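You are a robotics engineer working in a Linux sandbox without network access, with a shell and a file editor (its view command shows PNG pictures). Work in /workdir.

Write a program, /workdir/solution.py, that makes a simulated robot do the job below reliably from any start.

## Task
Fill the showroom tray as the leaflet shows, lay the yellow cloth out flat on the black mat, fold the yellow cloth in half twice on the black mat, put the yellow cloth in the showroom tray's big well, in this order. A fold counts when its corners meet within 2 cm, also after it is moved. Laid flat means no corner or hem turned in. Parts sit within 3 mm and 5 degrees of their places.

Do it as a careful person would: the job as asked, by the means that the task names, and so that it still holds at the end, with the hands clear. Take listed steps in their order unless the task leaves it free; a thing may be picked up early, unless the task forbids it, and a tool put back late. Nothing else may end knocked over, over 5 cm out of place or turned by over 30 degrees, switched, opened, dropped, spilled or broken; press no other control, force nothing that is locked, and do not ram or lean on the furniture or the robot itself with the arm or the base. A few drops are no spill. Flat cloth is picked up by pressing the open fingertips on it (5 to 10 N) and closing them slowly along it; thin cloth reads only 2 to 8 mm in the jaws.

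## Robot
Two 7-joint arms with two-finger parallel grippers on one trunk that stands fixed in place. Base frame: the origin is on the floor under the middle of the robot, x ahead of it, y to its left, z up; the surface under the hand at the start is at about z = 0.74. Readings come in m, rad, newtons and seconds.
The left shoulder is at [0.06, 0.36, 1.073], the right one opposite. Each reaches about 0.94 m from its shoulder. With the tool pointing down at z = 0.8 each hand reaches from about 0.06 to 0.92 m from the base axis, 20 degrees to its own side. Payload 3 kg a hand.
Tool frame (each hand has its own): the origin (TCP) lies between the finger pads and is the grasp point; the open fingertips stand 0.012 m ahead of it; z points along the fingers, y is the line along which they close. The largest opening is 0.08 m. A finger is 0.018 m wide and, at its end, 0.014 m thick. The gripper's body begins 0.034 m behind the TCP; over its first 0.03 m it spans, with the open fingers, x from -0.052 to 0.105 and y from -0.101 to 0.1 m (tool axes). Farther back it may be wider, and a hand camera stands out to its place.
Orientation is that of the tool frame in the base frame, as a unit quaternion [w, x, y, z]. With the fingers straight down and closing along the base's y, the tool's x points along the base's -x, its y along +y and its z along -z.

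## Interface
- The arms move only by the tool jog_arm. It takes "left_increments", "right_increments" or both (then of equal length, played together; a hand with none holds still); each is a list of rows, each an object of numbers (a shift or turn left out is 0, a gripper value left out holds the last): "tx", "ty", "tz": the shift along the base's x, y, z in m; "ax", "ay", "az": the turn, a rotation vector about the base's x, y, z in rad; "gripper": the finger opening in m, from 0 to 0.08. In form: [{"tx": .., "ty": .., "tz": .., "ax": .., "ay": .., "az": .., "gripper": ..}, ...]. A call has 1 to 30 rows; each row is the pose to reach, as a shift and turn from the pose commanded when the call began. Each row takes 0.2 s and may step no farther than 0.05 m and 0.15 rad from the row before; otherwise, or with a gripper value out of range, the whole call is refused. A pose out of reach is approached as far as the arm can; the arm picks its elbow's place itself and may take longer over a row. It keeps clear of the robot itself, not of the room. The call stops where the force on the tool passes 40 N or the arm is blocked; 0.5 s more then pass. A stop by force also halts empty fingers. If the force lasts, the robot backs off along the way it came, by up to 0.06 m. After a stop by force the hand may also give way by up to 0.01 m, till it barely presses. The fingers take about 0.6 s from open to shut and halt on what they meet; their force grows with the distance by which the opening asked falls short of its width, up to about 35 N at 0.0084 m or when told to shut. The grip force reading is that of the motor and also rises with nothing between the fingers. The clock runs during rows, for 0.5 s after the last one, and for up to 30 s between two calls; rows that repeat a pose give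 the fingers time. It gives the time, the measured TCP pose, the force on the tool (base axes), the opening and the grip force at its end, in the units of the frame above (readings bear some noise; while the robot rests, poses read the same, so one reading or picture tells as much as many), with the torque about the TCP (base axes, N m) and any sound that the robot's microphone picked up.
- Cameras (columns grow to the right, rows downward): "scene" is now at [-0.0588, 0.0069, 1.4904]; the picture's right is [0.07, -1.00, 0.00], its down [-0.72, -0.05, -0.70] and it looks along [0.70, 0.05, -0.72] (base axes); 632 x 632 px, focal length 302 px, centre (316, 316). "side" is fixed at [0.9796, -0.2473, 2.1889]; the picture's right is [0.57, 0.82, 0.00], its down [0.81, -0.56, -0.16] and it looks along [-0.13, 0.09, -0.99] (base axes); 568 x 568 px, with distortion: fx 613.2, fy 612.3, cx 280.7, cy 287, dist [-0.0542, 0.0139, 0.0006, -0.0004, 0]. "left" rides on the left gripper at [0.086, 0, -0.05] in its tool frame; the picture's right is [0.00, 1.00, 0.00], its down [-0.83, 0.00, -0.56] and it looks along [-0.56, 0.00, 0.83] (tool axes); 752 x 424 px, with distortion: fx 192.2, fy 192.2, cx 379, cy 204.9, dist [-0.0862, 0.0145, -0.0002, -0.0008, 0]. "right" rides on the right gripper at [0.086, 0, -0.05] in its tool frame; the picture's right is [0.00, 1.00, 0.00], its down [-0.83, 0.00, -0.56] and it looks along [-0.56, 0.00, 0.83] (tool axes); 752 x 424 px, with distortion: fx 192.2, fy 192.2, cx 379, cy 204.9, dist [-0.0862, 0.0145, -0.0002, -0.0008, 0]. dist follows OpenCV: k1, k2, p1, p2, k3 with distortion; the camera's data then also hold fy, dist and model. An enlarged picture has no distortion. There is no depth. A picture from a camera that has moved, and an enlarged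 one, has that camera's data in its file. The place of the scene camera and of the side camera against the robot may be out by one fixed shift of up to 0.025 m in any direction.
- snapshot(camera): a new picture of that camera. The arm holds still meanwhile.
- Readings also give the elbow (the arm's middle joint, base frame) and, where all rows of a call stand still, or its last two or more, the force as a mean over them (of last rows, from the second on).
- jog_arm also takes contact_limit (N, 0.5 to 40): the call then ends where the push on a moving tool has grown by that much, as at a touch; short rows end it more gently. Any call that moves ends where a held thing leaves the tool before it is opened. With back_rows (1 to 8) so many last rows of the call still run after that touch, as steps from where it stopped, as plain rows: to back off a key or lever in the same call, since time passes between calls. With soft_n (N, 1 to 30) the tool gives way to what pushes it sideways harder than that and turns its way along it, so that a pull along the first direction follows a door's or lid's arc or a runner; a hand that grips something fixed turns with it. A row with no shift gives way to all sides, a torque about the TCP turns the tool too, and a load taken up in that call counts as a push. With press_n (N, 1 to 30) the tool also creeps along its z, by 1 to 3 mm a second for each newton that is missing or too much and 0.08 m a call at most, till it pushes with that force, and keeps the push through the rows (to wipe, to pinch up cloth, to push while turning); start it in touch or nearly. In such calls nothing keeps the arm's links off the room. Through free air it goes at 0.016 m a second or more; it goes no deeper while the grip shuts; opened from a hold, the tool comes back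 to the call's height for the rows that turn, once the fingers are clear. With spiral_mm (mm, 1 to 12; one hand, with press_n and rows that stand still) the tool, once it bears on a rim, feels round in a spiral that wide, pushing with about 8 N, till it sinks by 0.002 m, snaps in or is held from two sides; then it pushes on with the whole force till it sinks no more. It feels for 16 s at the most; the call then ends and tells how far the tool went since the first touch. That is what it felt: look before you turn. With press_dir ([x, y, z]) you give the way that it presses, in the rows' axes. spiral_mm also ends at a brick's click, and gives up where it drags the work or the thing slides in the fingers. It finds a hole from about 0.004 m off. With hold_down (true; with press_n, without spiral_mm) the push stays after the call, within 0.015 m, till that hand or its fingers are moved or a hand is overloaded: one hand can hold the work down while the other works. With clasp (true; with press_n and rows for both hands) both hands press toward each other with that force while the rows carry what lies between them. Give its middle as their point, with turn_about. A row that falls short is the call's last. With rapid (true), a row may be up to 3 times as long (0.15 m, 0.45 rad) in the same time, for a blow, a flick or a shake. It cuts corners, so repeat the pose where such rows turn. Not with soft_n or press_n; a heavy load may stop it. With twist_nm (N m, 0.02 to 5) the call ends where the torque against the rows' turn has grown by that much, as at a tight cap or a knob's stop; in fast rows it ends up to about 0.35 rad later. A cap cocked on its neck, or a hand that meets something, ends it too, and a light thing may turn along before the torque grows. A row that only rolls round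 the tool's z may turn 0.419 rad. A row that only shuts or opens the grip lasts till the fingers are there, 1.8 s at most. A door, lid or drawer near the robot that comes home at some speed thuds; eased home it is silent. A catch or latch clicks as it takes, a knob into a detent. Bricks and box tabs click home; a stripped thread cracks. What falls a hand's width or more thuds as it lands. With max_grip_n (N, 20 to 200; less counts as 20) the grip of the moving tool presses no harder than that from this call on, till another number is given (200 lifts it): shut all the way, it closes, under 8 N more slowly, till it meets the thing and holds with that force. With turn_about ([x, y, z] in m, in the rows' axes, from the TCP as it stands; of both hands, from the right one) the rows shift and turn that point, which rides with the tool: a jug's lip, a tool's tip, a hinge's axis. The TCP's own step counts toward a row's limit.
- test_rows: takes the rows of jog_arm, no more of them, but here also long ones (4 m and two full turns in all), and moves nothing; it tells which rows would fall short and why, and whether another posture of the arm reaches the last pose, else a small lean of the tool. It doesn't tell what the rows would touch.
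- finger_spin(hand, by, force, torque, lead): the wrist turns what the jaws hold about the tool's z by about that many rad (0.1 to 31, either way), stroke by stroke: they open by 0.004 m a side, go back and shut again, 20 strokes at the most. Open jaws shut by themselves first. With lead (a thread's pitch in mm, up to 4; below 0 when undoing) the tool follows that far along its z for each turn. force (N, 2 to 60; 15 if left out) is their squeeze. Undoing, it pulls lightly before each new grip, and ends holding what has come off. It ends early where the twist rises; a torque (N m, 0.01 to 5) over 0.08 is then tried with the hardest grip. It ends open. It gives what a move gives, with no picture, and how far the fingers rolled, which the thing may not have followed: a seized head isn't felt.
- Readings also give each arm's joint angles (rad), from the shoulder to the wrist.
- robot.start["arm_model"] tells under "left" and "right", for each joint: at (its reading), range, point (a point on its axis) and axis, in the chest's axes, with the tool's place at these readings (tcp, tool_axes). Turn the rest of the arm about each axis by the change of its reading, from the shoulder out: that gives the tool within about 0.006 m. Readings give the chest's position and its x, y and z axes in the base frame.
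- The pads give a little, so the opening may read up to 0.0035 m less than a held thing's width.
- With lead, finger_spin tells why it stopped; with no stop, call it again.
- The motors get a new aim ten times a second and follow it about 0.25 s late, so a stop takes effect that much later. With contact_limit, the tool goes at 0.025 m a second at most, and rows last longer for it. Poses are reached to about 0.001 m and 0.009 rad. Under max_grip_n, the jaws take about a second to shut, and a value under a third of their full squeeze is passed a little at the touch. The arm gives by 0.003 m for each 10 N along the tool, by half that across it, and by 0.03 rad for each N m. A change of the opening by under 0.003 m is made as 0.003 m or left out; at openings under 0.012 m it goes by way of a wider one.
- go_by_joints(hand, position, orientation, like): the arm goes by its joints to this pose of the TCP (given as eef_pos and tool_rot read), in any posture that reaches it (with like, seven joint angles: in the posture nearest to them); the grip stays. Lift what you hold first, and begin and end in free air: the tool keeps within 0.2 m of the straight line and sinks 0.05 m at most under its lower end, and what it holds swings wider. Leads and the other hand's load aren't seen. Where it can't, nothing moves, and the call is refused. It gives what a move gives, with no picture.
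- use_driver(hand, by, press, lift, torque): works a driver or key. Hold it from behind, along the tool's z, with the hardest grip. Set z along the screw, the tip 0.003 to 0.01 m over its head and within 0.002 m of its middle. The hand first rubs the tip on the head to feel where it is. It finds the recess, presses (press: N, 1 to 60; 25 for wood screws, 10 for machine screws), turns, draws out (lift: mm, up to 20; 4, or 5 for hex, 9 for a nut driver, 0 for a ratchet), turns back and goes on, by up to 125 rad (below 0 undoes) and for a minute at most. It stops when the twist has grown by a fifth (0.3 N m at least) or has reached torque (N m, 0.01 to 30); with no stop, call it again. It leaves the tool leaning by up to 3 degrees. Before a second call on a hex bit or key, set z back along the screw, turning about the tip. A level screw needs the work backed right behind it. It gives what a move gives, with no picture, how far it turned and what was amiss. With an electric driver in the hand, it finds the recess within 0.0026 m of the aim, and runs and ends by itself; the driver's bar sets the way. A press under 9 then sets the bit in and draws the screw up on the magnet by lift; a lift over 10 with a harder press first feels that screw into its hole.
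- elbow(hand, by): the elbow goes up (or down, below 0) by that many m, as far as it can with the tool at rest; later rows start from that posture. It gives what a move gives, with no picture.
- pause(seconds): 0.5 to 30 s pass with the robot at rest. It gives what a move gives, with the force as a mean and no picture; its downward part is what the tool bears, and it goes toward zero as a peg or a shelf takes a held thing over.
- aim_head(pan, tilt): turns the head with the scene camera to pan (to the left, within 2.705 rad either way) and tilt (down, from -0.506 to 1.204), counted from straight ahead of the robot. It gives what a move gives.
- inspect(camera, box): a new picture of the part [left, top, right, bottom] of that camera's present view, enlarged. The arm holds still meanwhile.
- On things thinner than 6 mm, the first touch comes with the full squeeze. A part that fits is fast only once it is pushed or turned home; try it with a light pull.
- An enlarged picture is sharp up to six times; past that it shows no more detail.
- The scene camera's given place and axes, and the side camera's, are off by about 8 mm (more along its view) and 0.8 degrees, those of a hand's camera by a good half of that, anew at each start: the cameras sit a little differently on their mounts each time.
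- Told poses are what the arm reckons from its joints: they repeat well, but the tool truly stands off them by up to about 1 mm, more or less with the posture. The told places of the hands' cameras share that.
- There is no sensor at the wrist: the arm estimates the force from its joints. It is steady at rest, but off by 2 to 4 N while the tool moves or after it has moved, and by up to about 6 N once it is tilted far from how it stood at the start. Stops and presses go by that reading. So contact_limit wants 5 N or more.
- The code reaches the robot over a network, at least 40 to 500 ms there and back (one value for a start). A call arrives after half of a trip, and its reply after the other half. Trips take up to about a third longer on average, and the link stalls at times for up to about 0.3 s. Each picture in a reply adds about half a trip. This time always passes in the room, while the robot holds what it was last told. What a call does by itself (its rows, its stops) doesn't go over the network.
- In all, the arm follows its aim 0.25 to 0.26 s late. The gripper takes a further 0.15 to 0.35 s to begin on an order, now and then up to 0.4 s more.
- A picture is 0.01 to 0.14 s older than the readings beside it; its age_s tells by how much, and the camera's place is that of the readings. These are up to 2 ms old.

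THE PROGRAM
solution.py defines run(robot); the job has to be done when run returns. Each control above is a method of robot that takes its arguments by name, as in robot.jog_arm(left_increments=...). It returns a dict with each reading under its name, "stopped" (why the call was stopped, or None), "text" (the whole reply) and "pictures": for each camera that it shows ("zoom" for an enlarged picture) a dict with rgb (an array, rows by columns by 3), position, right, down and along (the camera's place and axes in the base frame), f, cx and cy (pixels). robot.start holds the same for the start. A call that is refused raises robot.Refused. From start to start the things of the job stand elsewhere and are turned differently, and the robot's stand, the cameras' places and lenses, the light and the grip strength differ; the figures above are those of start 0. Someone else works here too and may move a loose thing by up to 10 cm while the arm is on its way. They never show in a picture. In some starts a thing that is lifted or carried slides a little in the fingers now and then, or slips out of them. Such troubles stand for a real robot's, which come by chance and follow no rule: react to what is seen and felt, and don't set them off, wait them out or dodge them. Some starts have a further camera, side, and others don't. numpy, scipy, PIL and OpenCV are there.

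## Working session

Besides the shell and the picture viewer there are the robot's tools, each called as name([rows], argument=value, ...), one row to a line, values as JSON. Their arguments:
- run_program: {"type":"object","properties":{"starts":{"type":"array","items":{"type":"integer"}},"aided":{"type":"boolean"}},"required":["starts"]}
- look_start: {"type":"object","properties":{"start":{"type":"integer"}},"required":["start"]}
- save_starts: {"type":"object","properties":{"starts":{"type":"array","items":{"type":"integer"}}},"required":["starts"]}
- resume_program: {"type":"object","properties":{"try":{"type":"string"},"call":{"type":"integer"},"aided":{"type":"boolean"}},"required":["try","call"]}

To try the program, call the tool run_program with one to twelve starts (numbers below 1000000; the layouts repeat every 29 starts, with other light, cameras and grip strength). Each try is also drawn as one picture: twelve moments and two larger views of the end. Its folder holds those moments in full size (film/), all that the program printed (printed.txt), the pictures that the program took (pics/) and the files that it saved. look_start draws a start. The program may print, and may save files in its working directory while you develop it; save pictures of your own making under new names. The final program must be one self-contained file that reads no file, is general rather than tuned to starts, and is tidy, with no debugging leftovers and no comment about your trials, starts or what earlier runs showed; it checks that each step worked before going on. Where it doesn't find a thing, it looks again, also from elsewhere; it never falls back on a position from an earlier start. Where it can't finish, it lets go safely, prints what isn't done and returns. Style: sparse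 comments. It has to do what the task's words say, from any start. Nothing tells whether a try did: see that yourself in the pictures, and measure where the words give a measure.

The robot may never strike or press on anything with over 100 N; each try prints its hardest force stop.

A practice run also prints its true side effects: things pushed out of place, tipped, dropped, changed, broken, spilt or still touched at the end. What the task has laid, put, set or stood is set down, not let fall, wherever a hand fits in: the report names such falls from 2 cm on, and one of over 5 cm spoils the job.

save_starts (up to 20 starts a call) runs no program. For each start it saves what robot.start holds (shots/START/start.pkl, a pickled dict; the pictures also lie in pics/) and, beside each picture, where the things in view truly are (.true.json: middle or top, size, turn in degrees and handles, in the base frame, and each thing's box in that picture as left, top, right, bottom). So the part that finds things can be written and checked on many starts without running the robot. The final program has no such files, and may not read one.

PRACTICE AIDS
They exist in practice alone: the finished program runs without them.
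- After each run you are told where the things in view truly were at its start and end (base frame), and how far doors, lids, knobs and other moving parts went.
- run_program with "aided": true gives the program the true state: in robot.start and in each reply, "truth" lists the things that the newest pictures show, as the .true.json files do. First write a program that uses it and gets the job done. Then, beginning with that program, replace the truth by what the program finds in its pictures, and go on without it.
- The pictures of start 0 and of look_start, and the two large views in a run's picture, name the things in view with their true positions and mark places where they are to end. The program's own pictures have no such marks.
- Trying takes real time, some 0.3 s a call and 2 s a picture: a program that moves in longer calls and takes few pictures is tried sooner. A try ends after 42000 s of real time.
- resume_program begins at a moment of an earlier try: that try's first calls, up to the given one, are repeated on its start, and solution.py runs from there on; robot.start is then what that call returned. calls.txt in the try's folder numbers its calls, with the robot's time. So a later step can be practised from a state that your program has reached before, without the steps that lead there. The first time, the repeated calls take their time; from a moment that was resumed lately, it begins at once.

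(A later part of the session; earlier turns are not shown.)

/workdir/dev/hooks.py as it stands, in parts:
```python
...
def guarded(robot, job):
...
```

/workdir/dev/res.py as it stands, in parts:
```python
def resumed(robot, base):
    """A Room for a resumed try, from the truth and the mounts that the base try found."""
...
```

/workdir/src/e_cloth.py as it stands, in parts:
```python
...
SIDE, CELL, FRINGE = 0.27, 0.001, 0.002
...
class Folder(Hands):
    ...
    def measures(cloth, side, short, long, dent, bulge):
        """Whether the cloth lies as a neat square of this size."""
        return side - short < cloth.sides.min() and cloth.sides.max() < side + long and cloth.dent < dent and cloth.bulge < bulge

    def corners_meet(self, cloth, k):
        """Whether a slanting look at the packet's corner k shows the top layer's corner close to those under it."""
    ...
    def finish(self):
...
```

```bash
cd /workdir && sed -n 1,420p src/e_cloth.py
```

```text
# ---------------------------------------------------------------- seeing the cloth

SIDE, CELL, FRINGE = 0.27, 0.001, 0.002
AHEAD, LEFT = np.eye(2)
Tip = collections.namedtuple('Tip', 'pos inward merit index')
Nook = collections.namedtuple('Nook', 'pos out flaw')  # where two hems would meet, and how badly the cloth falls short there


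class Outline:
    """The rim of the yellow area that a view shows at this height, anticlockwise in steps of a millimetre.

    Its corners are the outermost points near right, far right, far left and near left.
    """

    def __init__(self, view, z, middle):
        grid = mesh(middle - 0.33, middle + 0.33, CELL)
        pixels = view.project(np.dstack([grid, np.full(grid.shape[:2], z)]))
        shown = view.sees(pixels, 1) & (sample(hand_mask(view), pixels) == 0)
        mask = ((sample(tint(view, 'yellow'), pixels) > 0.5) & shown).astype(np.uint8)
        mask = cv2.morphologyEx(mask, cv2.MORPH_CLOSE, np.ones((3, 3), np.uint8))
        rims = cv2.findContours(mask, cv2.RETR_EXTERNAL, cv2.CHAIN_APPROX_NONE)[0]
        rim = max(rims, key=cv2.contourArea, default=np.zeros((1, 1, 2), np.int32))
        self.arm, self.z, self.area = view.camera.arm, z, cv2.contourArea(rim) * CELL ** 2
        self.found = self.area > 0.004
        if not self.found:
            return
        self.middle = grid[cv2.drawContours(0 * mask, [rim], 0, 1, cv2.FILLED) > 0].mean(0)
        self.whole = ndimage.binary_erosion(shown, iterations=3)[rim[:, 0, 1], rim[:, 0, 0]].mean() > 0.98
        loop = grid[rim[:, 0, 1], rim[:, 0, 0]][np.arange(-1, len(rim))]
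        run = np.r_[0, np.cumsum(np.linalg.norm(np.diff(ndimage.gaussian_filter1d(loop, 1, axis=0), axis=0), axis=1))]
        self.points = np.stack([np.interp(np.arange(0, run[-1], CELL), run, loop[:, k]) for k in range(2)], -1)
        self.tips = [self.tip(view, k) for k in self.bends()]
        axis = along(wrap(math.radians(cv2.minAreaRect((self.points / CELL).astype(np.float32))[2]), QUARTER))
        self.corners = np.array([self.points[np.argmax(self.points @ (ahead * axis + left * perp(axis)))]
                                 for ahead, left in ((-1, -1), (1, -1), (1, 1), (-1, 1))])
        hems = np.roll(self.corners, -1, axis=0) - self.corners
        depth = np.min([(self.points - a) @ perp(unit(hem)) for a, hem in zip(self.corners, hems)], axis=0)
        self.sides, self.dent, self.bulge = np.linalg.norm(hems, axis=1), depth.max(), -depth.min()
        self.across = unit(hems[1] - hems[3])
        self.ahead = -perp(self.across)

    def stretch(self, first, last):
        return self.points[np.arange(first, last + 1) % len(self.points)]

    def bends(self):
        back, ahead = (np.roll(self.points, n, axis=0) - self.points for n in (14, -14))
        turn = np.arctan2(ahead[:, 0] * back[:, 1] - ahead[:, 1] * back[:, 0], -(ahead * back).sum(1))
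        return np.flatnonzero((turn > 0.5) & (turn == ndimage.maximum_filter1d(turn, 25, mode='wrap')))

    def tip(self, view, k):
        """A bend of the rim, with a merit that tells how much it looks like one of the cloth's own corners."""
        sides, rough = [], 0.0
        for points in (self.stretch(k + 3, k + 28), self.stretch(k - 28, k - 3)):
            _, spread, axes = np.linalg.svd(points - points.mean(0))
            sides.append(axes[0] * np.sign(axes[0] @ (points.mean(0) - self.points[k])))
            rough += spread[1] / 5
        blunt = math.acos(np.clip(sides[0] @ sides[1], -1, 1)) - QUARTER
        patch = self.points[k] + lattice(*[np.linspace(0.006, 0.036, 11)] * 2) @ np.array(sides)
        light = sample(cv2.blur(view.rgb[..., 0], (3, 3)), view.project(np.c_[patch, np.full(len(patch), self.z)]))
        shade = light.std() / max(light.mean(), 1)
        merit = math.exp(-(blunt / (0.5 if blunt > 0 else 1.0)) ** 2 - (rough / 0.004) ** 2 - (shade / 0.12) ** 2)
        return Tip(self.points[k], unit(sides[0] + sides[1]), merit, k)

    def edge_point(self, direction, start=None):
        """Where a line from the middle leaves the cloth in this direction."""
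        offsets = self.points - (self.middle if start is None else start)
        return self.points[np.argmax(offsets @ direction - 30 * np.abs(offsets @ perp(direction)))] - FRINGE * direction

    def against_square(self):
        """How far the rim lies inside the flat cloth that fits it best, and how it fills each corner of that."""
        half, nooks = SIDE / 2 + 0.0005, []
        place = optimize.least_squares(lambda p: rim_distance((self.points - p[:2]) @ rot_z(p[2])[:2, :2], (half, half), 0),
                                       [*self.middle, heading(self.ahead)], loss='cauchy', f_scale=0.002).x
        for k in range(4):
            axes = rot_z(place[2] + (k + 2) * QUARTER)[:2, :2]
            inside = half - (self.points - place[:2]) @ axes
            far = np.linalg.norm(inside, axis=1)
            near = inside[far < far.min() + 0.05]
            depth = (near - near.min(0)) @ unit([1, 1])
            blunt = np.ptp(near[depth < depth.min() + 0.006] @ unit([1, -1]))
            nooks.append(Nook(place[:2] + axes @ (half - near.min(0)), axes @ unit([1, 1]), far.min() + depth.min() + blunt / 4))
        return -rim_distance(inside - half, (half, half), 0).min(), nooks

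    def foothold(self, direction):
        """A spot far out in this direction, and an opening, at which both fingertips stand well on the cloth."""
        rim = self.points.astype(np.float32)
        for opening, ahead in itertools.product((0.07, 0.04, 0.01), np.arange(0.2, -0.01, -0.005)):
            spot, aside = self.middle + ahead * direction, (opening / 2 + 0.007) * perp(direction)
            if all(cv2.pointPolygonTest(rim, tuple(map(float, tip)), True) > 0.02 for tip in (spot - aside, spot + aside)):
                break
        return spot, opening


def top_corner(view, corner, out):
    """The corner of a packet's top layer, which is the smooth area that the first hem bounds."""
    grid = corner[:2] + mesh((-0.05, -0.04), (0.015, 0.04), CELL / 4) @ np.array([out, perp(out)])
    pixels = view.project(np.dstack([grid, np.full(grid.shape[:2], corner[2])]))
    yellow = sample(tint(view, 'yellow'), pixels) > 0.5
    slope = ndimage.gaussian_gradient_magnitude(np.log(sample(view.rgb, pixels).sum(-1) + 10.0), 1.2)
    inside = np.s_[:40, 120:200]
    areas = ndimage.label(ndimage.binary_opening(yellow & (slope < 0.012 + 2.5 * np.median(slope[inside])), iterations=3))[0]
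    top = grid[areas == 1 + np.bincount(areas[inside].ravel(), minlength=2)[1:].argmax()]
    return max(top, key=out.dot, default=grid[0, 0])


def front_edge(view, mat, table):
    """How far ahead the table begins: at the first big change of colour on this side of the mat."""
    grid = mesh(mat.pos[:2] - [MAT.half[0] + 0.15, 0.15], mat.pos[:2] + [-MAT.half[0] - 0.012, 0.15], 0.002)[::-1]
    pixels = view.project(np.dstack([grid, np.full(grid.shape[:2], table)]))
    colours = sample(view.rgb, pixels).astype(float)
    clear = view.sees(pixels, 1) & (sample(hand_mask(view), pixels) == 0) & (sample(tint(view, 'yellow'), pixels) < 0.1)
    clear &= clear[:5].all(0)
    change = np.linalg.norm(colours - np.median(colours[:5], axis=0), axis=-1)
    steps = np.flatnonzero((((change > 35) & clear).sum(1) > 0.6 * clear.sum(1)) & (clear.sum(1) > 15))
    return [grid[step, 0, 0] for step in steps[:1]]


# ---------------------------------------------------------------- handling the cloth

SPLAY = 0.28  # by which hands that work side by side lean apart
LEVEL = np.array([0, -1.5, 0])  # the tilt that points the fingers ahead
CLAMP = np.array([-QUARTER, -SPLAY, 0])  # the right hand's angles before that tilt
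WAY_IN = (0.035, 0.07, 0.16, 0), (0.045, 0.07, 0.14, 0.5), (0.045, 0.06, 0.11, 1), (0.045, 0.015, -0.007, 1), (0, 0, -0.007, 1)
PLOUGH = (0, 0.002), (0.01, 0.002), (0.028, 0.008), (0.04, 0.005), (0.05, 0.002)
PACKET_OVER = 0.036  # how far the packet's corners hang over the table's edge to be clamped


class Hands:
    """Moves with cloth in the fingers. A grip is the fingertips' offset from the held middle, and the hand's angles."""

    def __init__(self, room):
        self.room, self.rig = room, room.rig
        self.surface, self.push = room.mat.pos[2], 0
        self.bench = np.array([room.mat.pos[0] - 0.05, max(0.03, room.tray.pos[1] + 0.27)])

    def toe(self, arm, spot, yaw, pitches):
        """The pose with the fingertips' lowest edge on this spot, at the first of these pitches in reach."""
        for pitch in pitches:
            toe = tool_rot([yaw, pitch, 0]) @ [-0.009 * np.sign(pitch), 0, TIP]
            pose = arm.unwrap(np.r_[at(spot, self.surface + 0.001) - toe, yaw, pitch, 0])
            if min(arm.slack([pose, raised(pose, 0.05)])) > 0.008:
                return pose
        return None

    def held(self, grips, middle, rise, tilt=0 * UP):
        """Poses for these grips; a hand leans toward its shoulder as far as it must to get there."""
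        poses = {}
        for arm, (offset, angles) in grips.items():
            point, axis = at(middle + offset, self.surface + rise), at(perp(along(arm.azimuth(middle + offset))), 0)
            for lean in np.arange(0, 0.31 + min(3 * rise, 0.4) + max(tilt @ axis, 0), 0.05):
                rot = rot_vec(-lean * axis) @ rot_vec(tilt) @ tool_rot(angles)
                poses[arm] = np.r_[point - TIP * rot[:, 2], tool_angles(rot, angles[0])]
                if arm.slack(poses[arm]) > 0.015:
                    break
        return poses

    def fits(self, poses):
        return all(pose is not None and arm.slack(pose) > 0.005 and
                   min(self.room.gaps(arm, raised(pose, 0.004), 0.04, self.room.parts).values()) > 0
                   for arm, pose in poses.items())

    def grips(self, arms):
        """The held middle and the grips, as the hands stand."""
        tips = {arm: (arm.pos + TIP * arm.rot[:, 2])[:2] for arm in arms}
        middle = np.mean(list(tips.values()), axis=0)
        return middle, {arm: (tips[arm] - middle, arm.angles.copy()) for arm in arms}

    @staticmethod
    def turned(grips, by):
        return {arm: (rot_z(by)[:2, :2] @ offset, angles + [by, 0, 0]) for arm, (offset, angles) in grips.items()}

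    def rise(self, arms, by=0.1):
        return self.rig.go({arm: [raised(arm.pose, min(by, 0.02)), raised(arm.pose, by)] for arm in arms}, speed=0.1)

    def withdraw(self):
        """Bring both hands up and well apart."""
        rig = self.rig
        low = [arm for arm in rig.arms if arm.pos[2] < self.surface + 0.1]
        if low:
            self.rise(low)
        line = (rig.left.pos - rig.right.pos)[:2]
        if line[1] < 0.3:
            rig.go({arm: [moved(arm.pose, arm.side * (0.02 * unit(line) + aside * LEFT), aside / 5) for aside in (0, 0.12)]
                    for arm in rig.arms})

    def approach(self, poses, opening):
        """Bring the open hands over these poses; tell whether they got there."""
        room, rig = self.room, self.rig
        self.withdraw()
        for arm in rig.arms:
            if arm not in poses:
                room.park(arm)
        for arm, pose in poses.items():
            if not room.travel(arm, moved(pose, arm.side * 0.12 * LEFT * (len(poses) - 1), 0.13), opening):
                return False
        return rig.go({arm: [raised(pose, 0.06)] for arm, pose in poses.items()}, opening=opening)

    def land(self, poses, force):
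        """Press the fingertips down with this force, over and above what the arms read in free air."""
        if not self.rig.go({arm: [raised(pose, 0.006)] for arm, pose in poses.items()}, speed=0.07):
            return False
        self.push = force + float(np.clip(max(arm.read('ft_force')[2] for arm in poses), 0, 5))
        for _ in range(3):
            self.press(poses, [next(iter(poses)).opening] * 5)
            note('landed', self.push, poses)
            if min(arm.read('ft_force')[2] for arm in poses) > self.push - 2.5:
                break
        return not self.rig.last['stopped']

    def jaws(self, arms, openings, shift=0 * UP, **options):
        rows = [dict(zip(('gripper', 'tx', 'ty', 'tz'), map(float, (opening, *(shift * k / len(openings))))))
                for k, opening in enumerate(openings, 1)]
        for arm in arms:
            arm.opening = float(openings[-1])
        return self.rig.jog(dict.fromkeys(arms, rows), max_grip_n=200, **options)

    def press(self, arms, openings):
        return self.jaws(arms, openings, press_n=self.push, press_dir=[0, 0, -1])

    def rub(self, arm, *shifts):
        """Move the landed fingertips slowly along, pressing."""
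        return arm.go(*[moved(arm.pose, shift) for shift in shifts], speed=0.025, press_n=self.push, press_dir=[0, 0, -1])

    def shut(self, arms):
        """Close the landed fingers slowly, and lift them clear."""
        if self.press(arms, np.r_[np.arange(next(iter(arms)).opening, 0, -0.005)[1:], 0, 0, 0])['stopped']:
            self.press(arms, [0] * 4)
        self.rise(arms, 0.012)
        note('pinched', *[arm.width for arm in arms])

    def pinch(self, poses, toward=None):
        """Gather the top layer between the fingertips; a hand that misses tries again, a little toward that point."""
        empty, opening = poses, 0.04
        if not self.approach(poses, opening):
            return False
        for force in (5.5, 7.5, 9):
            if not self.land(empty, force):
                break
            self.shut(empty)
            empty = {arm: pose if toward is None else moved(pose, 0.012 * unit(toward - pose[:2]))
                     for arm, pose in empty.items() if not self.holds(arm)}
            if not empty:
                return True
            for arm in empty:
                arm.grip(opening)
        self.let_go(poses)
        return False

    @staticmethod
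    def holds(arm):
        return 0.0008 < arm.width < 0.02

    def let_go(self, arms):
        self.jaws(arms, np.maximum((0.012, 0.02, 0.025, 0.025, 0.025), max(arm.opening for arm in arms)))
        self.rise(arms, 0.05)
        self.rig.go({arm: [raised(arm.pose, 0.05)] for arm in arms}, speed=0.05, opening=0.08)

    def carry(self, grips, *place, **options):
        """Take the held cloth to this middle, rise and tilt; if that fails, put it down."""
        poses = self.held(grips, *place)
        for _ in range(3):
            self.rig.go({arm: [pose] for arm, pose in poses.items()}, **options)
            if not all(map(self.holds, grips)):
                break
            if 'contact_limit' in options or all(norm(arm.pos - pose[:3]) < 0.015 for arm, pose in poses.items()):
                return True
            if not any(arm.lost for arm in grips):
                break
        note('carry failed', self.rig.last['stopped'], *[arm.width for arm in grips])
        self.put_down(list(grips))
        return False

    def put_down(self, arms):
        """Feel the way down to the free part of the table with whatever is still held, and let go."""
        if any(map(self.holds, arms)):
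            middle = self.grips(arms)[0]
            shift, drop = np.maximum(self.bench - middle, (-1, 0)), self.surface + 0.05 - min(arm.pos[2] for arm in arms)
            lift = (0.25 + drop) * (self.room.off_tray(middle) < 0.05)
            for step in (at(0 * shift, lift), at(shift + 0.04 * AHEAD, 0), at(-0.12 * AHEAD, drop - lift)):
                self.rig.go({arm: [arm.pose + np.r_[step, 0, 0, 0]] for arm in arms}, speed=0.05, contact_limit=12)
        self.let_go(arms)

    def lay(self, grips, end, way, length, tilt):
        """Lay the hanging cloth out behind the hands, which go that way to the end."""
        return self.follow(grips, end, way, (-length - 0.04, length + 0.01, tilt), (0.03 - length, length - 0.025, tilt),
                           (-0.025, 0.022, tilt / 2), (0, 0.009, 0))

    def follow(self, grips, origin, way, *path):
        """Carry the cloth through these steps: distance that way from the origin, rise, and tilt of the hands."""
        return all(self.carry(grips, origin + ahead * way, rise, tilt * at(perp(way), 0), speed=0.08) for ahead, rise, tilt in path)

    def clamp(self, spot):
        """Take all layers that overhang the table's edge here between the level fingers of the right hand."""
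        arm, brink = self.rig.right, np.array([self.room.front - 0.003, spot[1]])
        way_in = [self.held({arm: (-np.array(short), CLAMP)}, brink, rise, tilt * LEVEL)[arm] for *short, rise, tilt in WAY_IN]
        if arm.go(*way_in[:-1], speed=0.12, opening=0.08) and arm.go(way_in[-1], speed=0.04, contact_limit=12):
            note('open', self)
            # The lower finger draws back as it rises, so that it lifts the drooping corners without turning them under.
            self.jaws([arm], np.linspace(0.075, 0.02, 12), at(spot - brink, 0.008))
            self.jaws([arm], (0.015, 0.01, 0.005, 0, 0, 0))
            note('open', self)
            if self.holds(arm):
                return True
        arm.grip(0.08)
        arm.go(*[pose for pose in way_in[-2::-1] if pose[2] > arm.pos[2] - 0.02], speed=0.12)
        return False

    def hoist(self, arms, rise, aside=0.0):
        """Lift the clamped cloth, and turn the right hand's fingers down on the way; tell the held middle and the grips."""
        (middle, grips), right = self.grips(arms), self.rig.right
        for ahead, up, tilt in ((0.01, 0.05, 1), (0.06, 0.12, 0.5), (0.1, rise, 0)):
            grips[right] = grips[right][0], tool_angles(rot_vec(tilt * LEVEL) @ tool_rot(CLAMP), CLAMP[0])
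            if not self.carry(grips, middle + [ahead, aside * (1 - tilt) ** 3], up, speed=0.07):
                return middle, None
        return middle, grips

    def unclamp(self, arms, way, stroke=0.0):
        """Let go so that the clamped flap falls that way, pat it down, and stroke its upper layers out this far."""
        right = self.rig.right
        flap = moved(right.pose, 0.018 * way, -0.004)
        self.jaws(arms, (0.012, 0.02, 0.03, 0.03, 0.03))
        note('open', self)
        self.rig.go({arm: [moved(arm.pose, ahead * way * (arm is right), up) for ahead, up in ((0.015, 0.01), (0.035, 0.05))]
                     for arm in arms}, speed=0.04)
        note('open', self)
        self.rig.go({arm: [raised(flap, 0.054) if arm is right else moved(arm.pose, 0.04 * LEFT)] for arm in arms}, speed=0.04, opening=0)
        self.land({right: flap}, 4)
        note('open', self)
        if stroke:
            self.rub(right, stroke * way)
        right.go(raised(right.pose, 0.05), speed=0.05)
        self.jaws(arms, [0.08])

    def slide(self, spot, opening, shift):
        """Draw the cloth along under the open fingertips."""
        for pitch, arm, turn in itertools.product((0, 0.15, 0.3, 0.45, 0.6), self.rig.arms, (0, math.pi)):
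            start, end = (self.toe(arm, p, heading(shift) + turn, [pitch]) for p in (spot, spot + shift + 0.008 * unit(shift)))
            if self.fits({arm: start}) and self.fits({arm: end}) and abs(start[3] - end[3]) < 1:
                if not (self.approach({arm: start}, opening) and self.land({arm: start}, 4.5)):
                    return False
                self.rub(arm, shift + 0.008 * unit(shift), shift)
                return self.rise([arm], 0.06)
        return False


class Folder(Hands):
    def __init__(self, room):
        super().__init__(room)
        self.where, self.home = room.mat.pos[:2], room.mat.pos[:2] - [0.03, 0.033]
        self.rucks, self.missed, self.areas, self.uncurled = [], [], [], []
        self.folds = self.moves = self.lays = self.packets = 0
        self.over_edge = self.laid = self.folded = False
        self.chance = np.random.default_rng(0)

    # -- looking

    def view_of(self, spot):
        """A picture from straight above, clear of the fingers."""
        room, rig = self.room, self.rig
        arm = rig.left if spot[1] > room.tray.pos[1] + 0.2 else rig.right
        self.withdraw()
        room.park(rig.other(arm))
        yaw = arm.azimuth(spot) - 1.3 * (arm is rig.right)
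        eye = at(spot - 0.1 * along(yaw), self.surface + 0.35)
        room.travel(arm, np.r_[eye - tool_rot([yaw, 0.6, 0]) @ LENS_PLACE, yaw, 0.6, 0], 0.08)
        return arm.camera.zoom(cube(at(spot, self.surface), [0.24, 0.24, 0]))

    def look(self):
        room = self.room
        for self.where in (self.where, room.mat.pos[:2], self.bench, room.tray.pos[:2]):
            for _ in range(3):
                view = self.view_of(self.where)
                cloth = Outline(view, room.floor(self.where) + 0.004, self.where)
                room.fronts += front_edge(view, room.mat, room.table)
                if not cloth.found:
                    break
                off, self.where = norm(cloth.middle - self.where), cloth.middle
                if cloth.whole and off < 0.1:
                    break
            if cloth.found:
                note('look', cloth, self)
                return cloth
        raise Trouble('the cloth was not found')

    def hanging(self, middle, rise):
        """The length and the area of the cloth as it hangs from the hands, seen from the head."""
        points = lattice([middle[0]], middle[1] + np.arange(-0.2, 0.2, 0.004), self.surface + np.arange(rise, 0, -0.004))
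        view = self.rig.head.zoom(points)
        mask = sample(tint(view, 'yellow'), view.project(points)).reshape(100, -1) > 0.5
        note('hanging', view)
        return 0.004 * np.sum(mask.sum(0) > 10), 0.004 ** 2 * mask.sum()

    # -- laying it flat

    def pairs(self, cloth):
        """Ways to take two tips of the cloth: (merit, spots for the left and the right hand, side that they lie on)."""
        heap = cloth.area < 0.36 * SIDE ** 2
        for a, b in itertools.permutations(cloth.tips, 2):
            line, span = unit(a.pos - b.pos), norm(a.pos - b.pos)
            way = np.sign((cloth.middle - a.pos) @ perp(line))
            # A pinch at the very tip would crease the corner for good.
            spots = np.array([tip.pos + (0.025 if heap else 0.038) * tip.inward + 0.007 * way * perp(line) for tip in (a, b)])
            if norm(spots[0] - spots[1]) < 0.095 or abs(wrap(heading(spots[0] - spots[1]) - 1.75)) > 1.15:
                continue
            first, last = (a.index, b.index)[::-int(way)]
            between = cloth.stretch(first, last + len(cloth.points) * (last < first))
            notch = np.max((between - a.pos) @ perp(line) * way)
            spoilt = sum(norm(spot - other) < 0.035 for spot in spots for other in self.rucks + self.missed)
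            hem = math.exp(-((len(between) * CELL - SIDE) / 0.035) ** 2) * (cloth.area > 0.4 * SIDE ** 2)
            merit = a.merit + b.merit + (1 + hem) * math.sqrt(a.merit * b.merit) + (1 + 20 * heap) * min(span, SIDE) + 0.5 * hem - \
                25 * notch - 0.5 * (way > 0) - 0.4 * spoilt - 3 * (span > 0.3 and cloth.area > 0.7 * SIDE ** 2)
            yield merit + self.chance.normal(0, 0.2 * (len(self.areas) > 4)), spots, way

    def stance(self, spots):
        """Poses of both hands on these spots, back to back, if there are any."""
        line = spots[0] - spots[1]
        for skew in (0, -0.25, 0.25, -0.5, 0.5, -0.7, 0.7):
            yaw, room = heading(line) + skew, norm(line) * math.cos(skew)
```

```bash
cd /workdir && sed -n 420,711p src/e_cloth.py; cat src/f_main.py
```

```text
            yaw, room = heading(line) + skew, norm(line) * math.cos(skew)
            poses = {arm: self.toe(arm, spot, yaw + math.pi * (arm.side < 0), (0, -0.15, -0.3)[2 * (room < 0.19):])
                     for arm, spot in zip(self.rig.arms, spots)}
            if room > 0.094 and abs(wrap(yaw - 1.75)) < 1 and self.fits(poses):
                return poses
        return None

    def choose(self, cloth):
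        """The best pair of tips, with the shift that first brings it within reach."""
        options = []
        for merit, spots, way in sorted(self.pairs(cloth), key=lambda pair: -pair[0])[:8]:
            toward = self.bench - spots.mean(0)
            shifts = [size * unit(toward) for size in np.r_[0, np.arange(0.04, norm(toward) + 0.04, 0.03)]]
            shift = next((shift for shift in shifts if self.stance(spots + 0.7 * shift)), None)
            if shift is not None:
                options.append((merit - 0.5 * (1 + self.moves) ** 2 * shift.any(), spots, way, shift))
        return max(options, key=lambda option: option[0], default=None)

    def spread(self, cloth):
        """Take two tips, pull the cloth taut between them and lay it out."""
        rig, arms, choice = self.rig, self.rig.arms, self.choose(cloth)
        if choice is None or len(self.areas) > 1 and max(self.areas[-2:] + [cloth.area]) < 0.5 * SIDE ** 2:
            return self.fetch(cloth)
        merit, spots, way, shift = choice
        note('pair', round(merit, 2), *spots, way, shift)
        if shift.any():
            return self.move(cloth, shift)
        if not self.pinch(self.stance(spots), toward=cloth.middle):
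            return self.missed.extend(spots)
        middle, grips = self.grips(arms)

        def apart(width, spacing):
            return {arm: (arm.side * spacing / 2 * LEFT, np.array([arm.side * QUARTER, -0.3 * (width < 0.19), 0]))
                    for arm in arms}

        width = 2 * norm(grips[rig.left][0]) - 0.003
        self.areas.append(cloth.area)
        self.where, self.rucks, self.missed, self.uncurled, self.moves = self.bench, [], [], [], 0
        if not (self.carry(grips, middle, 0.12, speed=0.15) and self.carry(apart(width, width), self.bench, 0.3) and
                self.carry(apart(width, 0.36), self.bench, 0.3, speed=0.025, contact_limit=5)):
            return None
        width = 2 * norm(self.grips(arms)[1][rig.left][0]) - 0.008
        length, area = self.hanging(self.bench, 0.3)
        note('taut', round(width, 3), round(length, 3), round(area / SIDE ** 2, 2))
        grips = apart(width, width)
        # Held by a whole hem, it is let go over the table's edge, where the pinched rucks fall open.
        self.over_edge = not self.over_edge and way < 0 and 0.18 < width < SIDE and area > 0.66 * SIDE ** 2 and length > 0.18
        if self.over_edge:
            end, way, tilt = np.array([self.room.front - 0.03, self.home[1]]), -AHEAD, 0.6
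            self.lays += 1
        else:
            ends = [np.array([self.room.front + ahead, self.bench[1] + max(0, width / 2 - 0.13)]) for ahead in np.arange(0.3, 0.23, -0.01)]
            end, way, tilt = next((end for end in ends if self.fits(self.held(grips, end, 0.009))), ends[-1]), AHEAD, 0
            self.rucks = [end + offset for offset, _ in grips.values()]
        self.where = end - 0.11 * way
        if self.lay(grips, end, way, np.clip(length, 0.21, 0.25), tilt):
            self.let_go(arms)
        return None

    def move(self, cloth, shift):
        """Draw the whole cloth along by its leading side."""
        self.moves += 1
        if self.moves < 6 and self.slide(*cloth.foothold(unit(shift)), shift):
            self.where, self.rucks = cloth.middle + shift, [ruck + shift for ruck in self.rucks]
        else:
            self.fetch(cloth)

    def fetch(self, cloth):
        """Lift the cloth by one tip, so that its folds fall open, and lay it out where both hands get at it."""
        tips = [(tip.merit, tip.pos + 0.038 * tip.inward) for tip in cloth.tips] + [(0, cloth.middle)]
        tips.sort(key=lambda tip: sum(norm(tip[1] - other) < 0.03 for other in self.missed) - tip[0])
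        arms = self.rig.arms[::1 if cloth.middle[1] > self.bench[1] - 0.08 else -1]
        for (_, spot), arm, turn in itertools.product(tips, arms, (0, 0.8, 1.6, 2.4)):
            square = heading(spot - cloth.middle) + turn
            pose = self.toe(arm, spot, square, (0, 0.3, 0.6))
            if pose is not None:
                pose[2] += self.room.floor(spot) - self.room.table
            if self.fits({arm: pose}):
                break
        else:
            raise Trouble('the cloth is out of reach')
        note('fetch', arm.name, spot)
        if not self.pinch({arm: pose}, toward=cloth.middle):
            return self.missed.append(spot)
        middle, grips = self.grips([arm])
        end = np.array([self.room.front + 0.13, self.bench[1] + 0.185 + 0.035 * arm.side])
        upright = {arm: (0 * end, arm.angles * [1, 0, 0])}
        upright[arm][1][0] = arm.azimuth(end) + arm.side * np.clip(arm.side * (arm.angles[0] - arm.azimuth(middle)), 1, 4)
        self.where, self.rucks, self.missed, self.areas, self.moves = end - 0.18 * LEFT, [end], [], [], 0
        if self.carry(grips, middle, 0.2, speed=0.12) and self.carry(grips, end - 0.37 * LEFT, 0.38, speed=0.15) and \
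                self.lay(upright, end, LEFT, 0.33, 0):
            self.let_go([arm])
        return None

    def uncurl(self, cloth, k):
        """Plough a corner open that is curled in on top, and bend its crease the other way with a half pinch."""
        self.moves = 0
        for _ in range(3):
            nook = cloth.against_square()[1][k]
            for pitch, arm, side in itertools.product((0, 0.15, 0.3), self.rig.arms, (1, -1)):
                start, end = ({arm: self.toe(arm, nook.pos - inside * nook.out, heading(side * perp(nook.out)), [pitch])}
                              for inside in (0.069, 0.019))
                if self.fits(start) and self.fits(end):
                    if self.approach(start, 0.024) and self.land(start, 4):
                        arm.go(*[moved(arm.pose, far * nook.out, up) for far, up in PLOUGH], speed=0.02)
                        self.press([arm], [0.024] * 6)
                        self.press([arm], (0.021, 0.017, 0.014, 0.014, 0.014))
                        self.rise([arm], 0.06)
                    return
            self.move(cloth, -0.06 * AHEAD)
            cloth = self.look()

    # -- folding

    def fold_once(self, cloth):
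        """Lift the flat cloth by the middles of its side hems, and lay it down doubled."""
        across, poses = cloth.across, {}
        for arm, middle in zip(self.rig.arms, (cloth.corners[2:].mean(0), cloth.corners[:2].mean(0))):
            spot = cloth.edge_point(arm.side * across, middle) - arm.side * 0.008 * across
            spot += perp(across) * ((middle - spot) @ perp(across))
            poses[arm] = self.toe(arm, spot, heading(arm.side * across), (0, -0.15, -0.3, -0.35))
        if not self.fits(poses):
            return self.move(cloth, self.home - 0.025 * AHEAD - cloth.middle)
        if not self.pinch(poses):
            return None
        middle, grips = self.grips(poses)
        square, brink = self.turned(grips, QUARTER - heading(across)), self.room.front - 0.035 - self.home[0]
        self.where = self.home
        self.over_edge = self.laid = self.folded = self.moves = False
        # Drawn up over the table's edge, the two layers lie down without a tuck.
        if self.carry(grips, middle, 0.145, speed=0.12) and \
                self.follow(square, self.home, AHEAD, (brink, 0.145, 0), (brink, 0.05, 0.15), (-0.04, 0.022, 0.3), (0, 0.009, 0.3)):
            self.rig.pause(1.5)
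            self.take_end(square)
        return None

    def take_end(self, grips):
        """Lay the strip with its left corners over the table's edge, and bring the right hand round to those."""
        room, (left, right), way = self.room, self.rig.arms, along(QUARTER / 2)
        corner = np.array([room.front - 0.032, max(0.08, room.tray.pos[1] + 0.395)])
        end = corner + 0.122 * way - SIDE / 2 * perp(way)
        for share in np.linspace(0, 1, 4):
            slant = self.turned(grips, share * heading(way))
            slant[left] = slant[left][0] * (1 - 0.04 * share), np.array([QUARTER, -SPLAY, 0])
            if not self.carry(slant, (1 - share) * (self.home - 0.07 * AHEAD) + share * (end - 0.25 * way), 0.14, speed=0.1):
                return
        self.where = end - SIDE / 4 * way
        if not self.follow(slant, end, way, (-0.13, 0.095, 0.1), (-0.035, 0.03, 0.15), (0, 0.011, 0.1)):
            return
        self.let_go([right])
        over = self.held({right: (0 * way, CLAMP)}, corner - [0, 0.065], 0.16)[right]
        right.go(level(right.pose, over[2]), over)
        for _ in range(2):
            strip = Outline(right.camera.zoom(cube(at(corner + 0.05 * AHEAD, self.surface), [0.07, 0.1, 0])), self.surface, corner)
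            if not strip.found:
                break
            a, b = (strip.edge_point(side * LEFT, np.array([room.front + 0.004, corner[1]])) for side in (1, -1))
            corner = (a + b) / 2 + perp(a - b) / 2 + 0.004 * LEFT
            note('corner', LAST[0], corner, corner)
            if self.clamp(np.array([room.front - 0.006, corner[1]])):
                middle, grips = self.hoist([left, right], 0.26)
                return grips and self.fold_again(grips, corner - middle, -perp(way))
        self.let_go([left])

    def lying_corner(self, arm, near, outward):
        """The corner of the cloth on the mat that lies farthest out this way, as this hand sees it."""
        grid = mesh(near - 0.05, near + 0.05, CELL)
        points = np.dstack([grid, np.full(grid.shape[:2], self.surface + 0.002)])
        view = arm.camera.zoom(points)
        cloth = grid[ndimage.binary_opening(sample(tint(view, 'yellow'), view.project(points)) > 0.5)]
        out = cloth @ outward
        corner = cloth[out > out.max() - 0.006].mean(0) + 0.004 * outward if len(cloth) else near
        note('corner', view, near, corner)
        return corner

    def fold_again(self, grips, corner, length):
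        """Draw the hanging strip's free end over the table's edge onto the mat, and bring the held end down onto it.

        The held corner's offset and the strip's lengthwise direction are those at which it was taken.
        """
        way, start = along(-0.33), np.maximum(self.room.mat.pos[:2] - MAT.half[:2] + [0.035, 0.14], 0.14)
        self.where = start + 0.07 * way
        if not self.follow(self.turned(grips, heading(way) - heading(length)), start, way, (-0.135, 0.26, 0), (-0.135, 0.035, 0),
                           (0.08, 0.035, 0), (0.175, 0.12, 0), (0.115, 0.117, 0)):
            return
        left, right = (self.lying_corner(arm, start + 0.025 * way + arm.side * SIDE / 4 * perp(way), unit(arm.side * perp(way) - way)) for arm in grips)
        way = unit(way - 2 * perp(unit(left - right)))
        turn = heading(way) - heading(length) + 0.06
        note('turn', heading(way), corner)
        end = right + 0.002 * perp(way) - rot_z(turn)[:2, :2] @ (corner + 0.003 * LEFT)
        if self.follow(self.turned(grips, turn), end, way, (0.027, 0.045, -0.1), (0.009, 0.016, -0.15)):
            self.unclamp(grips, -along(turn))
            self.folds, self.packets = 2, self.packets + 1

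    def shove(self, cloth, by):
        """Push the packet this much nearer to the table's edge; the fingers lean over its fold, so that it can't buckle."""
        arm, way = self.rig.left, unit(cloth.ahead + AHEAD)
        spot = cloth.edge_point(way, cloth.middle - 0.01 * LEFT) + 0.03 * way
        poses = {arm: self.toe(arm, spot, max(-0.4, arm.azimuth(spot) - 0.25), [0.65])}
        if self.fits(poses) and self.approach(poses, 0.07) and self.land(poses, 4):
            start = raised(arm.pose, 0.0015)
            arm.go(start, moved(start, -(by / way[0] + 0.034) * way), speed=0.03)
            note('shoved', self)
            arm.go(raised(arm.pose, 0.004), moved(arm.pose, 0.03 * way, 0.008), speed=0.03)
            self.where = cloth.middle - by * way

    def loose_corner(self, cloth):
        """Where the packet's four corners would be if they didn't droop over the table's edge."""
        hem = cloth.edge_point(-LEFT, np.maximum(cloth.corners[0] + 0.015 * AHEAD, (self.room.front + 0.004, -1)))
        way = unit(hem - cloth.corners[1] - 0.1 * unit(cloth.corners[2] - cloth.corners[3]))
        return hem + way * ((cloth.corners[3] - hem) @ way)

    def stow(self, cloth, corner):
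        """Take the packet by its four corners where they overhang, and lay it out in the big well."""
        room, arm, way = self.room, self.rig.right, along(self.room.tray.yaw + 0.72)
        spot = np.minimum(corner + 0.031 * unit(cloth.corners[2] - corner), (room.front - 0.006, 1))
        grips = {arm: (0 * way, np.array([heading(way) - QUARTER, max(heading(cloth.middle - spot) - SPLAY, -0.2), 0]))}
        note('stow', spot, grips[arm][1])
        if self.approach(self.held({arm: (0 * way, CLAMP)}, spot - WAY_IN[0][:2], 0.1), 0.08) and self.clamp(spot) and \
                self.hoist([arm], 0.21, min(0, 0.17 - spot[1]))[1]:
            self.where = room.tray.pos[:2]
            if self.follow(grips, self.where, way, (-0.11, 0.21, 0), (-0.11, 0.18, 0), (-0.07, 0.148, 0.1),
                           (0.027, 0.045, 0.2), (0.052, 0.02, 0.2)):
                self.unclamp([arm], way, 0.006)

    # -- the whole

    @staticmethod
    def measures(cloth, side, short, long, dent, bulge):
        """Whether the cloth lies as a neat square of this size."""
        return side - short < cloth.sides.min() and cloth.sides.max() < side + long and cloth.dent < dent and cloth.bulge < bulge

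    def corners_meet(self, cloth, k):
        """Whether a slanting look at the packet's corner k shows the top layer's corner close to those under it."""
        corner, out = at(cloth.corners[k], cloth.z), unit(cloth.corners[k] - cloth.corners[k - 2])
        target = corner - at(0.017 * out, 0)
        if not self.room.aim(cloth.arm, target, [target + at(far * out, 0.17) for far in (0.15, 0.11, 0.07)]):
            return False
        top = top_corner(cloth.arm.camera.zoom(cube(target, [0.04, 0.04, 0.01])), corner, out)
        rim = cloth.points[np.linalg.norm(cloth.points - corner[:2], axis=1) < 0.03]
        gap = max(((rim - top) @ along(heading(out) + turn)).max() for turn in np.linspace(-0.6, 0.6, 7))
        note('meet', gap)
        return gap < 0.017 + 0.0015 * self.packets

    def on_mat(self, cloth):
        return self.room.off_mat(cloth.points).max() < 0.008 * bool(self.folds)

    def in_well(self, cloth):
        tray = self.room.tray
        return rim_distance((cloth.points - tray.pos[:2]) @ tray.rot[:2, :2], (0.087, 0.089), 0).max() < 0.01

    def finish(self):
        for _ in range(100):
            cloth = self.look()
            if self.folds == 2 and self.measures(cloth, SIDE / 2, 0.02 + 0.015 * self.folded, 0.018, 0.008, 0.016 + 0.007 * self.folded):
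                if self.in_well(cloth) and self.corners_meet(cloth, 2):
                    return
                self.folded = self.folded or self.on_mat(cloth) and self.corners_meet(cloth, 0)
                if self.folded and self.moves < 5 and self.room.off_mat(cloth.middle) < 0.03:
                    corner = self.loose_corner(cloth)
                    short = min(PACKET_OVER + corner[0], cloth.middle[0] - 0.04) - self.room.front
                    self.moves += 1
                    if short < 0.012:
                        self.stow(cloth, corner)
                    else:
                        self.shove(cloth, short + 0.01 * (self.moves > 2))
                    continue
            self.work_on(cloth)
        raise Trouble('the cloth would not come right')

    def work_on(self, cloth):
        """The next step with a cloth that is no neat packet."""
        inset, nooks = cloth.against_square()
        out = inset < 0.014 and cloth.area > SIDE ** 2 and abs(heading(cloth.ahead)) < 0.3
        # A corner that has been handled much keeps some waves.
        turned = [k for k, nook in enumerate(nooks) if nook.flaw > 0.0225 + 0.0005 * self.lays + 0.002 * (k in self.uncurled)]
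        curled = [k for k in turned if k not in self.uncurled and max(nook.flaw for nook in nooks) < 0.042]
        flat = out and inset < 0.009 and not turned
        self.folds, self.laid = 0, flat and (self.laid or self.on_mat(cloth))
        if self.room.off_tray(cloth.points).min() < 0:
            self.fetch(cloth)
        elif cloth.points[:, 0].min() < self.room.front + 0.004:
            self.move(cloth, max(0.06, self.home[0] + SIDE / 2 - cloth.edge_point(AHEAD)[0]) * AHEAD)
        elif out and curled:
            self.uncurled.append(curled[0])
            self.uncurl(cloth, curled[0])
        elif not flat:
            self.spread(cloth)
        elif not self.laid:
            self.move(cloth, self.room.mat.pos[:2] - MAT.half[:2] + 0.012 - cloth.points.min(0))
        else:
            self.fold_once(cloth)


# ---------------------------------------------------------------- the job

def fill_tray(room):
    room.find_tray()
    room.find_leaflet()
    missing = room.survey(STOCK)
    if missing:
        raise Trouble('not all parts were found')
    room.calibrate()
    room.find_mat()
    Filler(room).fill()


def fold_cloth(room):
    Folder(room).finish()


def clear_hands(room):
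    """Set down whatever is still held, and take both hands up and away."""
    for arm in room.rig.arms:
        if arm.opening == 0:
            arm.go(level(arm.pose, room.table + TIP), speed=0.025, contact_limit=7)
            arm.grip(min(arm.width + 0.012, 0.08))
        if arm.pos[2] < room.table + 0.15:
            arm.go(level(arm.pose, room.table + 0.16), speed=0.1)
    for arm in room.rig.arms * bool(room.tray):
        room.park(arm)


def run(robot):
    room = Room(Rig(robot))
    left = ['fill the showroom tray', 'lay the cloth flat, fold it twice and put it in the big well']
    try:
        for step in (fill_tray, fold_cloth):
            step(room)
            left.pop(0)
    except (Trouble, robot.Refused) as trouble:
        print(f"Not done: {'; '.join(left)} ({trouble})")
    clear_hands(room)
```

```bash
cd /workdir && cat dev/h1.py; echo ------; cat dev/h0.py; echo -----; cat dev/res.py; echo ----; cat dev/r.sh; echo ----; cat dev/tr.py
```

```text
def peek(F, tag, arm, keep=True):
    v = arm.camera.zoom(cube(arm.pos - 0.012 * UP, [0.025, 0.025, 0.01])); im = v.rgb[..., ::-1].copy(); cv2.putText(im, tag, (5, 30), 0, 1.0, (0, 0, 255), 2); SHOTS.append(im)
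    print('%.0f' % SPY[0].t, tag, np.round(SPY[0].own() * 1000).astype(int).tolist(), SPY[0].cloth['top_z'], 'tcp', np.round(arm.pos * 1000), arm.width)
def job(robot):
    room = resumed(robot, 193); F = Folder(room); F.where = np.array([0.697, 0.176]); arm = F.rig.left
    o = F.look(); corners, mid = ideal(o); corner = corners[3]; out = unit(corner - mid); SHOTS.clear()
    first = True
    for inside, wide, narrow in ((0.016, 0.024, 0.014), (0.019, 0.024, 0.014), (0.022, 0.024, 0.012)):
        pose = F.toe(arm, corner - inside * out, heading(out) - QUARTER, [0]); back = moved(pose, -0.05 * out)
        if first: F.approach({arm: back}, wide); first = False
        arm.go(raised(back, 0.03), opening=wide); F.land({arm: back}, 4)
        start = raised(arm.pose, 0.002)
        arm.go(start, *[moved(start, a * out, u) for a, u in ((0.01, 0), (0.028, 0.006), (0.04, 0.003), (0.05, 0.0))], speed=0.02)
        F.press([arm], [wide] * 6); peek(F, 'pressed %d' % (inside * 1000), arm)
        F.press([arm], np.r_[np.linspace(wide, narrow, 4), narrow, narrow]); peek(F, 'bent', arm)
        F.rise([arm], 0.03); peek(F, 'free', arm)
        if SPY[0].own()[3, 2] < 0.75: break
    F.rise([arm], 0.05); F.jaws([arm], [0.08])
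    closeup(F, 3, 'after', (1.4, 0.7))
    o = F.look(); corners, mid = ideal(o); sheet(500, 3)
    return 'done'
def run(robot): guarded(robot, job)
------

def closeup(F, k, tag, turns=(1.4, 0), arm=None):
    room = F.room; own = SPY[0].own(); c = own[k]; out = unit(c[:2] - own[:, :2].mean(0)); arm = arm or F.rig.left
    room.park(F.rig.other(arm))
    for t in turns:
        eyes = [c + at(d * along(heading(out) + s * t), h) for d, h in ((0.14, 0.11), (0.13, 0.14), (0.1, 0.17)) for s in (1, -1)]
        if room.aim(arm, c, eyes):
            v = arm.camera.zoom(cube(c, [0.03, 0.03, 0.01])); im = v.rgb[..., ::-1].copy(); c = SPY[0].own()[k]
            u = v.project(c); cv2.circle(im, tuple(int(x) for x in u), 3, (255, 0, 0), -1)
            cv2.putText(im, '%s c%d %.1f z%.0f' % (tag, k, t, c[2] * 1000), (5, 30), 0, 0.9, (0, 0, 255), 2); SHOTS.append(im); sheet(380, 4)
    print('%.0f' % SPY[0].t, tag, np.round(SPY[0].own() * 1000).astype(int).tolist())
def ideal(o):
    half = SIDE / 2 + 0.0005
    place = optimize.least_squares(lambda p: rim_distance((o.points - p[:2]) @ rot_z(p[2])[:2, :2], (half, half), 0), [*o.middle, heading(o.ahead)], loss='cauchy', f_scale=0.002).x
    corners = place[:2] + lattice((-half, half), (-half, half)) @ rot_z(-place[2])[:2, :2]
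    own = SPY[0].own()[:, :2]
    corners = corners[[np.argmin(np.linalg.norm(corners - c, axis=1)) for c in own]]
    print('   short', np.round(np.linalg.norm(corners[:, None] - o.points, axis=-1).min(1) * 1000), 'true off', np.round(np.linalg.norm(corners - own, axis=1) * 1000), 'z', np.round(SPY[0].own()[:, 2] * 1000))
    return corners, place[:2]
def plough(F, corner, out):
    for pitch, arm in itertools.product((0, 0.15, 0.3), F.rig.arms):
        pose = F.toe(arm, corner - 0.05 * out, heading(out), [pitch])
        if F.fits({arm: pose}): break
    else:
        print('no reach'); return
    if F.approach({arm: pose}, 0.0) and F.land({arm: pose}, 4):
        start = raised(arm.pose, 0.002)
        arm.go(start, *[moved(start, a * out, u) for a, u in ((0.01, 0), (0.028, 0.007), (0.042, 0.004))], speed=0.02)
        trace('ploughed', F, arm.camera)
        F.land({arm: moved(pose, 0.04 * out)}, 4)
        F.rise([arm], 0.06); F.jaws([arm], [0.08])
-----

def resumed(robot, base):
    """A Room for a resumed try, from the truth and the mounts that the base try found."""
    import os
    first = pickle.load(open('/workdir/shots/%d/start.pkl' % (base % 29), 'rb')) if False else None
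    for k, v in BASES[base]['start'].items(): robot.start.setdefault(k, v)
    robot.start.setdefault('pictures', {})
    rig = Rig(robot); room = Room(rig); B = BASES[base]
    for arm in rig.arms:
        j = arm.read('joint angles'); want = arm.azimuth(arm.pos) + arm.side * (j[6] + math.pi)
        arm.angles[0] = want + wrap(arm.angles[0] - want)
    for cam in (rig.head, rig.left.camera, rig.right.camera):
        cam.mount, cam.gain = map(np.array, B['cams'][cam.name])
    well = np.array(B['well']); room.tray = Thing(tray_kind([]), None, well); room.mat = Thing(MAT, None, well + [0.092, 0.575, -0.006])
    room.leaflet = np.array(B['leaflet'][0]), np.array(B['leaflet'][1])
    room.parts = [Thing(PACK, 'red', well, 0)]
    room.parts = [g for step in Filler(room).steps for g in step]
    for p in room.parts: p.placed = p
    return room
----
#!/bin/bash
cd /workdir; date; r=$(ls -d runs/* | tail -1); echo $r; grep -v 'as much as was asked' $r/log.txt | cut -c1-420; tail -n 1 $r/calls.txt; cp $r/sheet.png tmp/m1.png
----

def trace(tag, F, cam=None):
    arm = F.rig.right
    v = cam.snap() if cam else F.rig.head.zoom(cube(at(F.grips([a for a in F.rig.arms if a.opening < 0.05] or [arm])[0], 0.81), [0.08, 0.12, 0.09]))
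    im = v.rgb[..., ::-1].copy()
    if cam: im = im[100:, 214:538].copy()
    cv2.putText(im, '%s %.0f' % (tag, SPY[0].t), (5, 30), 0, 1.0, (0, 0, 255), 2); SHOTS.append(im); sheet()
    print('%.0f' % SPY[0].t, '  ', tag, np.round(SPY[0].own() * 1000).astype(int).tolist(), 'max', gaps4().max(), [a.width for a in F.rig.arms])
```

```bash
cd /workdir && cat > dev/h3.py <<'E'

def job(robot):
    room = resumed(robot, 193); F = Folder(room); F.where = np.array([0.697, 0.176]); F.over_edge = True; F.lays = 1
    LIMIT[0] = 14; STOP.append('fold_once')
    F.finish()
    return 'done'
def run(robot): guarded(robot, job)
E
python3 - <<'E'
import sys; sys.path.insert(0,'.')
from dev.ed import sub
sub('src/e_cloth.py',
("        return gap < 0.017 + 0.0015 * self.packets\n", "        return gap < limit + 0.001 * self.packets\n"),
("    def corners_meet(self, cloth, k):", "    def corners_meet(self, cloth, k, limit):"),
("self.corners_meet(cloth, 2):", "self.corners_meet(cloth, 2, 0.022):"),
("self.corners_meet(cloth, 0)\n", "self.corners_meet(cloth, 0, 0.025)\n"),
("self.measures(cloth, SIDE / 2, 0.02 + 0.015 * self.folded,", "self.measures(cloth, SIDE / 2, 0.025 + 0.018 * self.folded,"),
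)
E
dev/mk.sh m_cloth h3
```

```text
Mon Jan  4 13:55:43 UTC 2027
```

resume_program(try="113_start193", call=526, aided=true)

```text
start 193: the program ran to its end; ended at 1615 s after 202 calls; force stops 0; side effects: none; picture: runs/118_start193/film.png
truly, at the start (base frame, m): small cleaner bottle middle [0.609, -0.029, 0.78], turned 157.0 degrees; round watch charger middle [0.826, -0.169, 0.746], turned 31.0 degrees; green watch head middle [0.708, -0.24, 0.745], turned -86.0 degrees; green strap pack middle [0.754, -0.155, 0.772], turned -38.0 degrees; round watch charger middle [0.689, -0.085, 0.746], turned -61.0 degrees; purple watch head middle [0.626, -0.103, 0.745], turned -92.0 degrees; purple strap pack middle [0.689, -0.153, 0.772], turned 107.0 degrees; round watch charger middle [0.552, -0.104, 0.746], turned 155.0 degrees; orange watch head middle [0.571, -0.171, 0.745], turned -92.0 degrees; orange strap pack middle [0.873, -0.111, 0.772], turned -171.0 degrees; round watch charger middle [0.816, -0.237, 0.746], turned 160.0 degrees; red watch head middle [0.648, -0.214, 0.745], turned 173.0 degrees; red strap pack middle [0.802, -0.061, 0.772], turned -152.0 degrees; yellow cloth middle [0.71, 0.222, 0.761], its own corners [[0.738, 0.298, 0.743], [0.691, 0.224, 0.743], [0.661, 0.117, 0.743], [0.657, 0.27, 0.743]], 27% lying open; black mat top [0.73, 0.19, 0.742], turned -90.0 degrees; showroom tray's big well top [0.638, -0.385, 0.748], turned -90.0 degrees
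truly, at the end (base frame, m): small cleaner bottle middle [0.847, -0.525, 0.788], turned 157.0 degrees; round watch charger middle [0.848, -0.475, 0.754], turned -132.0 degrees; green watch head middle [0.77, -0.332, 0.753], turned -90.0 degrees; green strap pack middle [0.573, -0.52, 0.78], turned -90.0 degrees; round watch charger middle [0.848, -0.425, 0.754], turned -60.0 degrees; purple watch head middle [0.77, -0.394, 0.753], turned -90.0 degrees; purple strap pack middle [0.618, -0.521, 0.78], turned 90.0 degrees; round watch charger middle [0.848, -0.325, 0.754], turned 155.0 degrees; orange watch head middle [0.77, -0.455, 0.753], turned -90.0 degrees; orange strap pack middle [0.662, -0.521, 0.78], turned 90.0 degrees; round watch charger middle [0.848, -0.375, 0.754], turned -170.0 degrees; red watch head middle [0.771, -0.518, 0.753], turned -90.0 degrees; red strap pack middle [0.706, -0.521, 0.78], turned 90.0 degrees; yellow cloth middle [0.702, 0.167, 0.744], its own corners [[0.836, 0.307, 0.745], [0.839, 0.041, 0.743], [0.57, 0.029, 0.743], [0.571, 0.294, 0.753]], 96% lying open; black mat top [0.73, 0.19, 0.742], turned -90.0 degrees; showroom tray's big well top [0.638, -0.385, 0.748], turned -90.0 degrees
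Trouble('limit')
```

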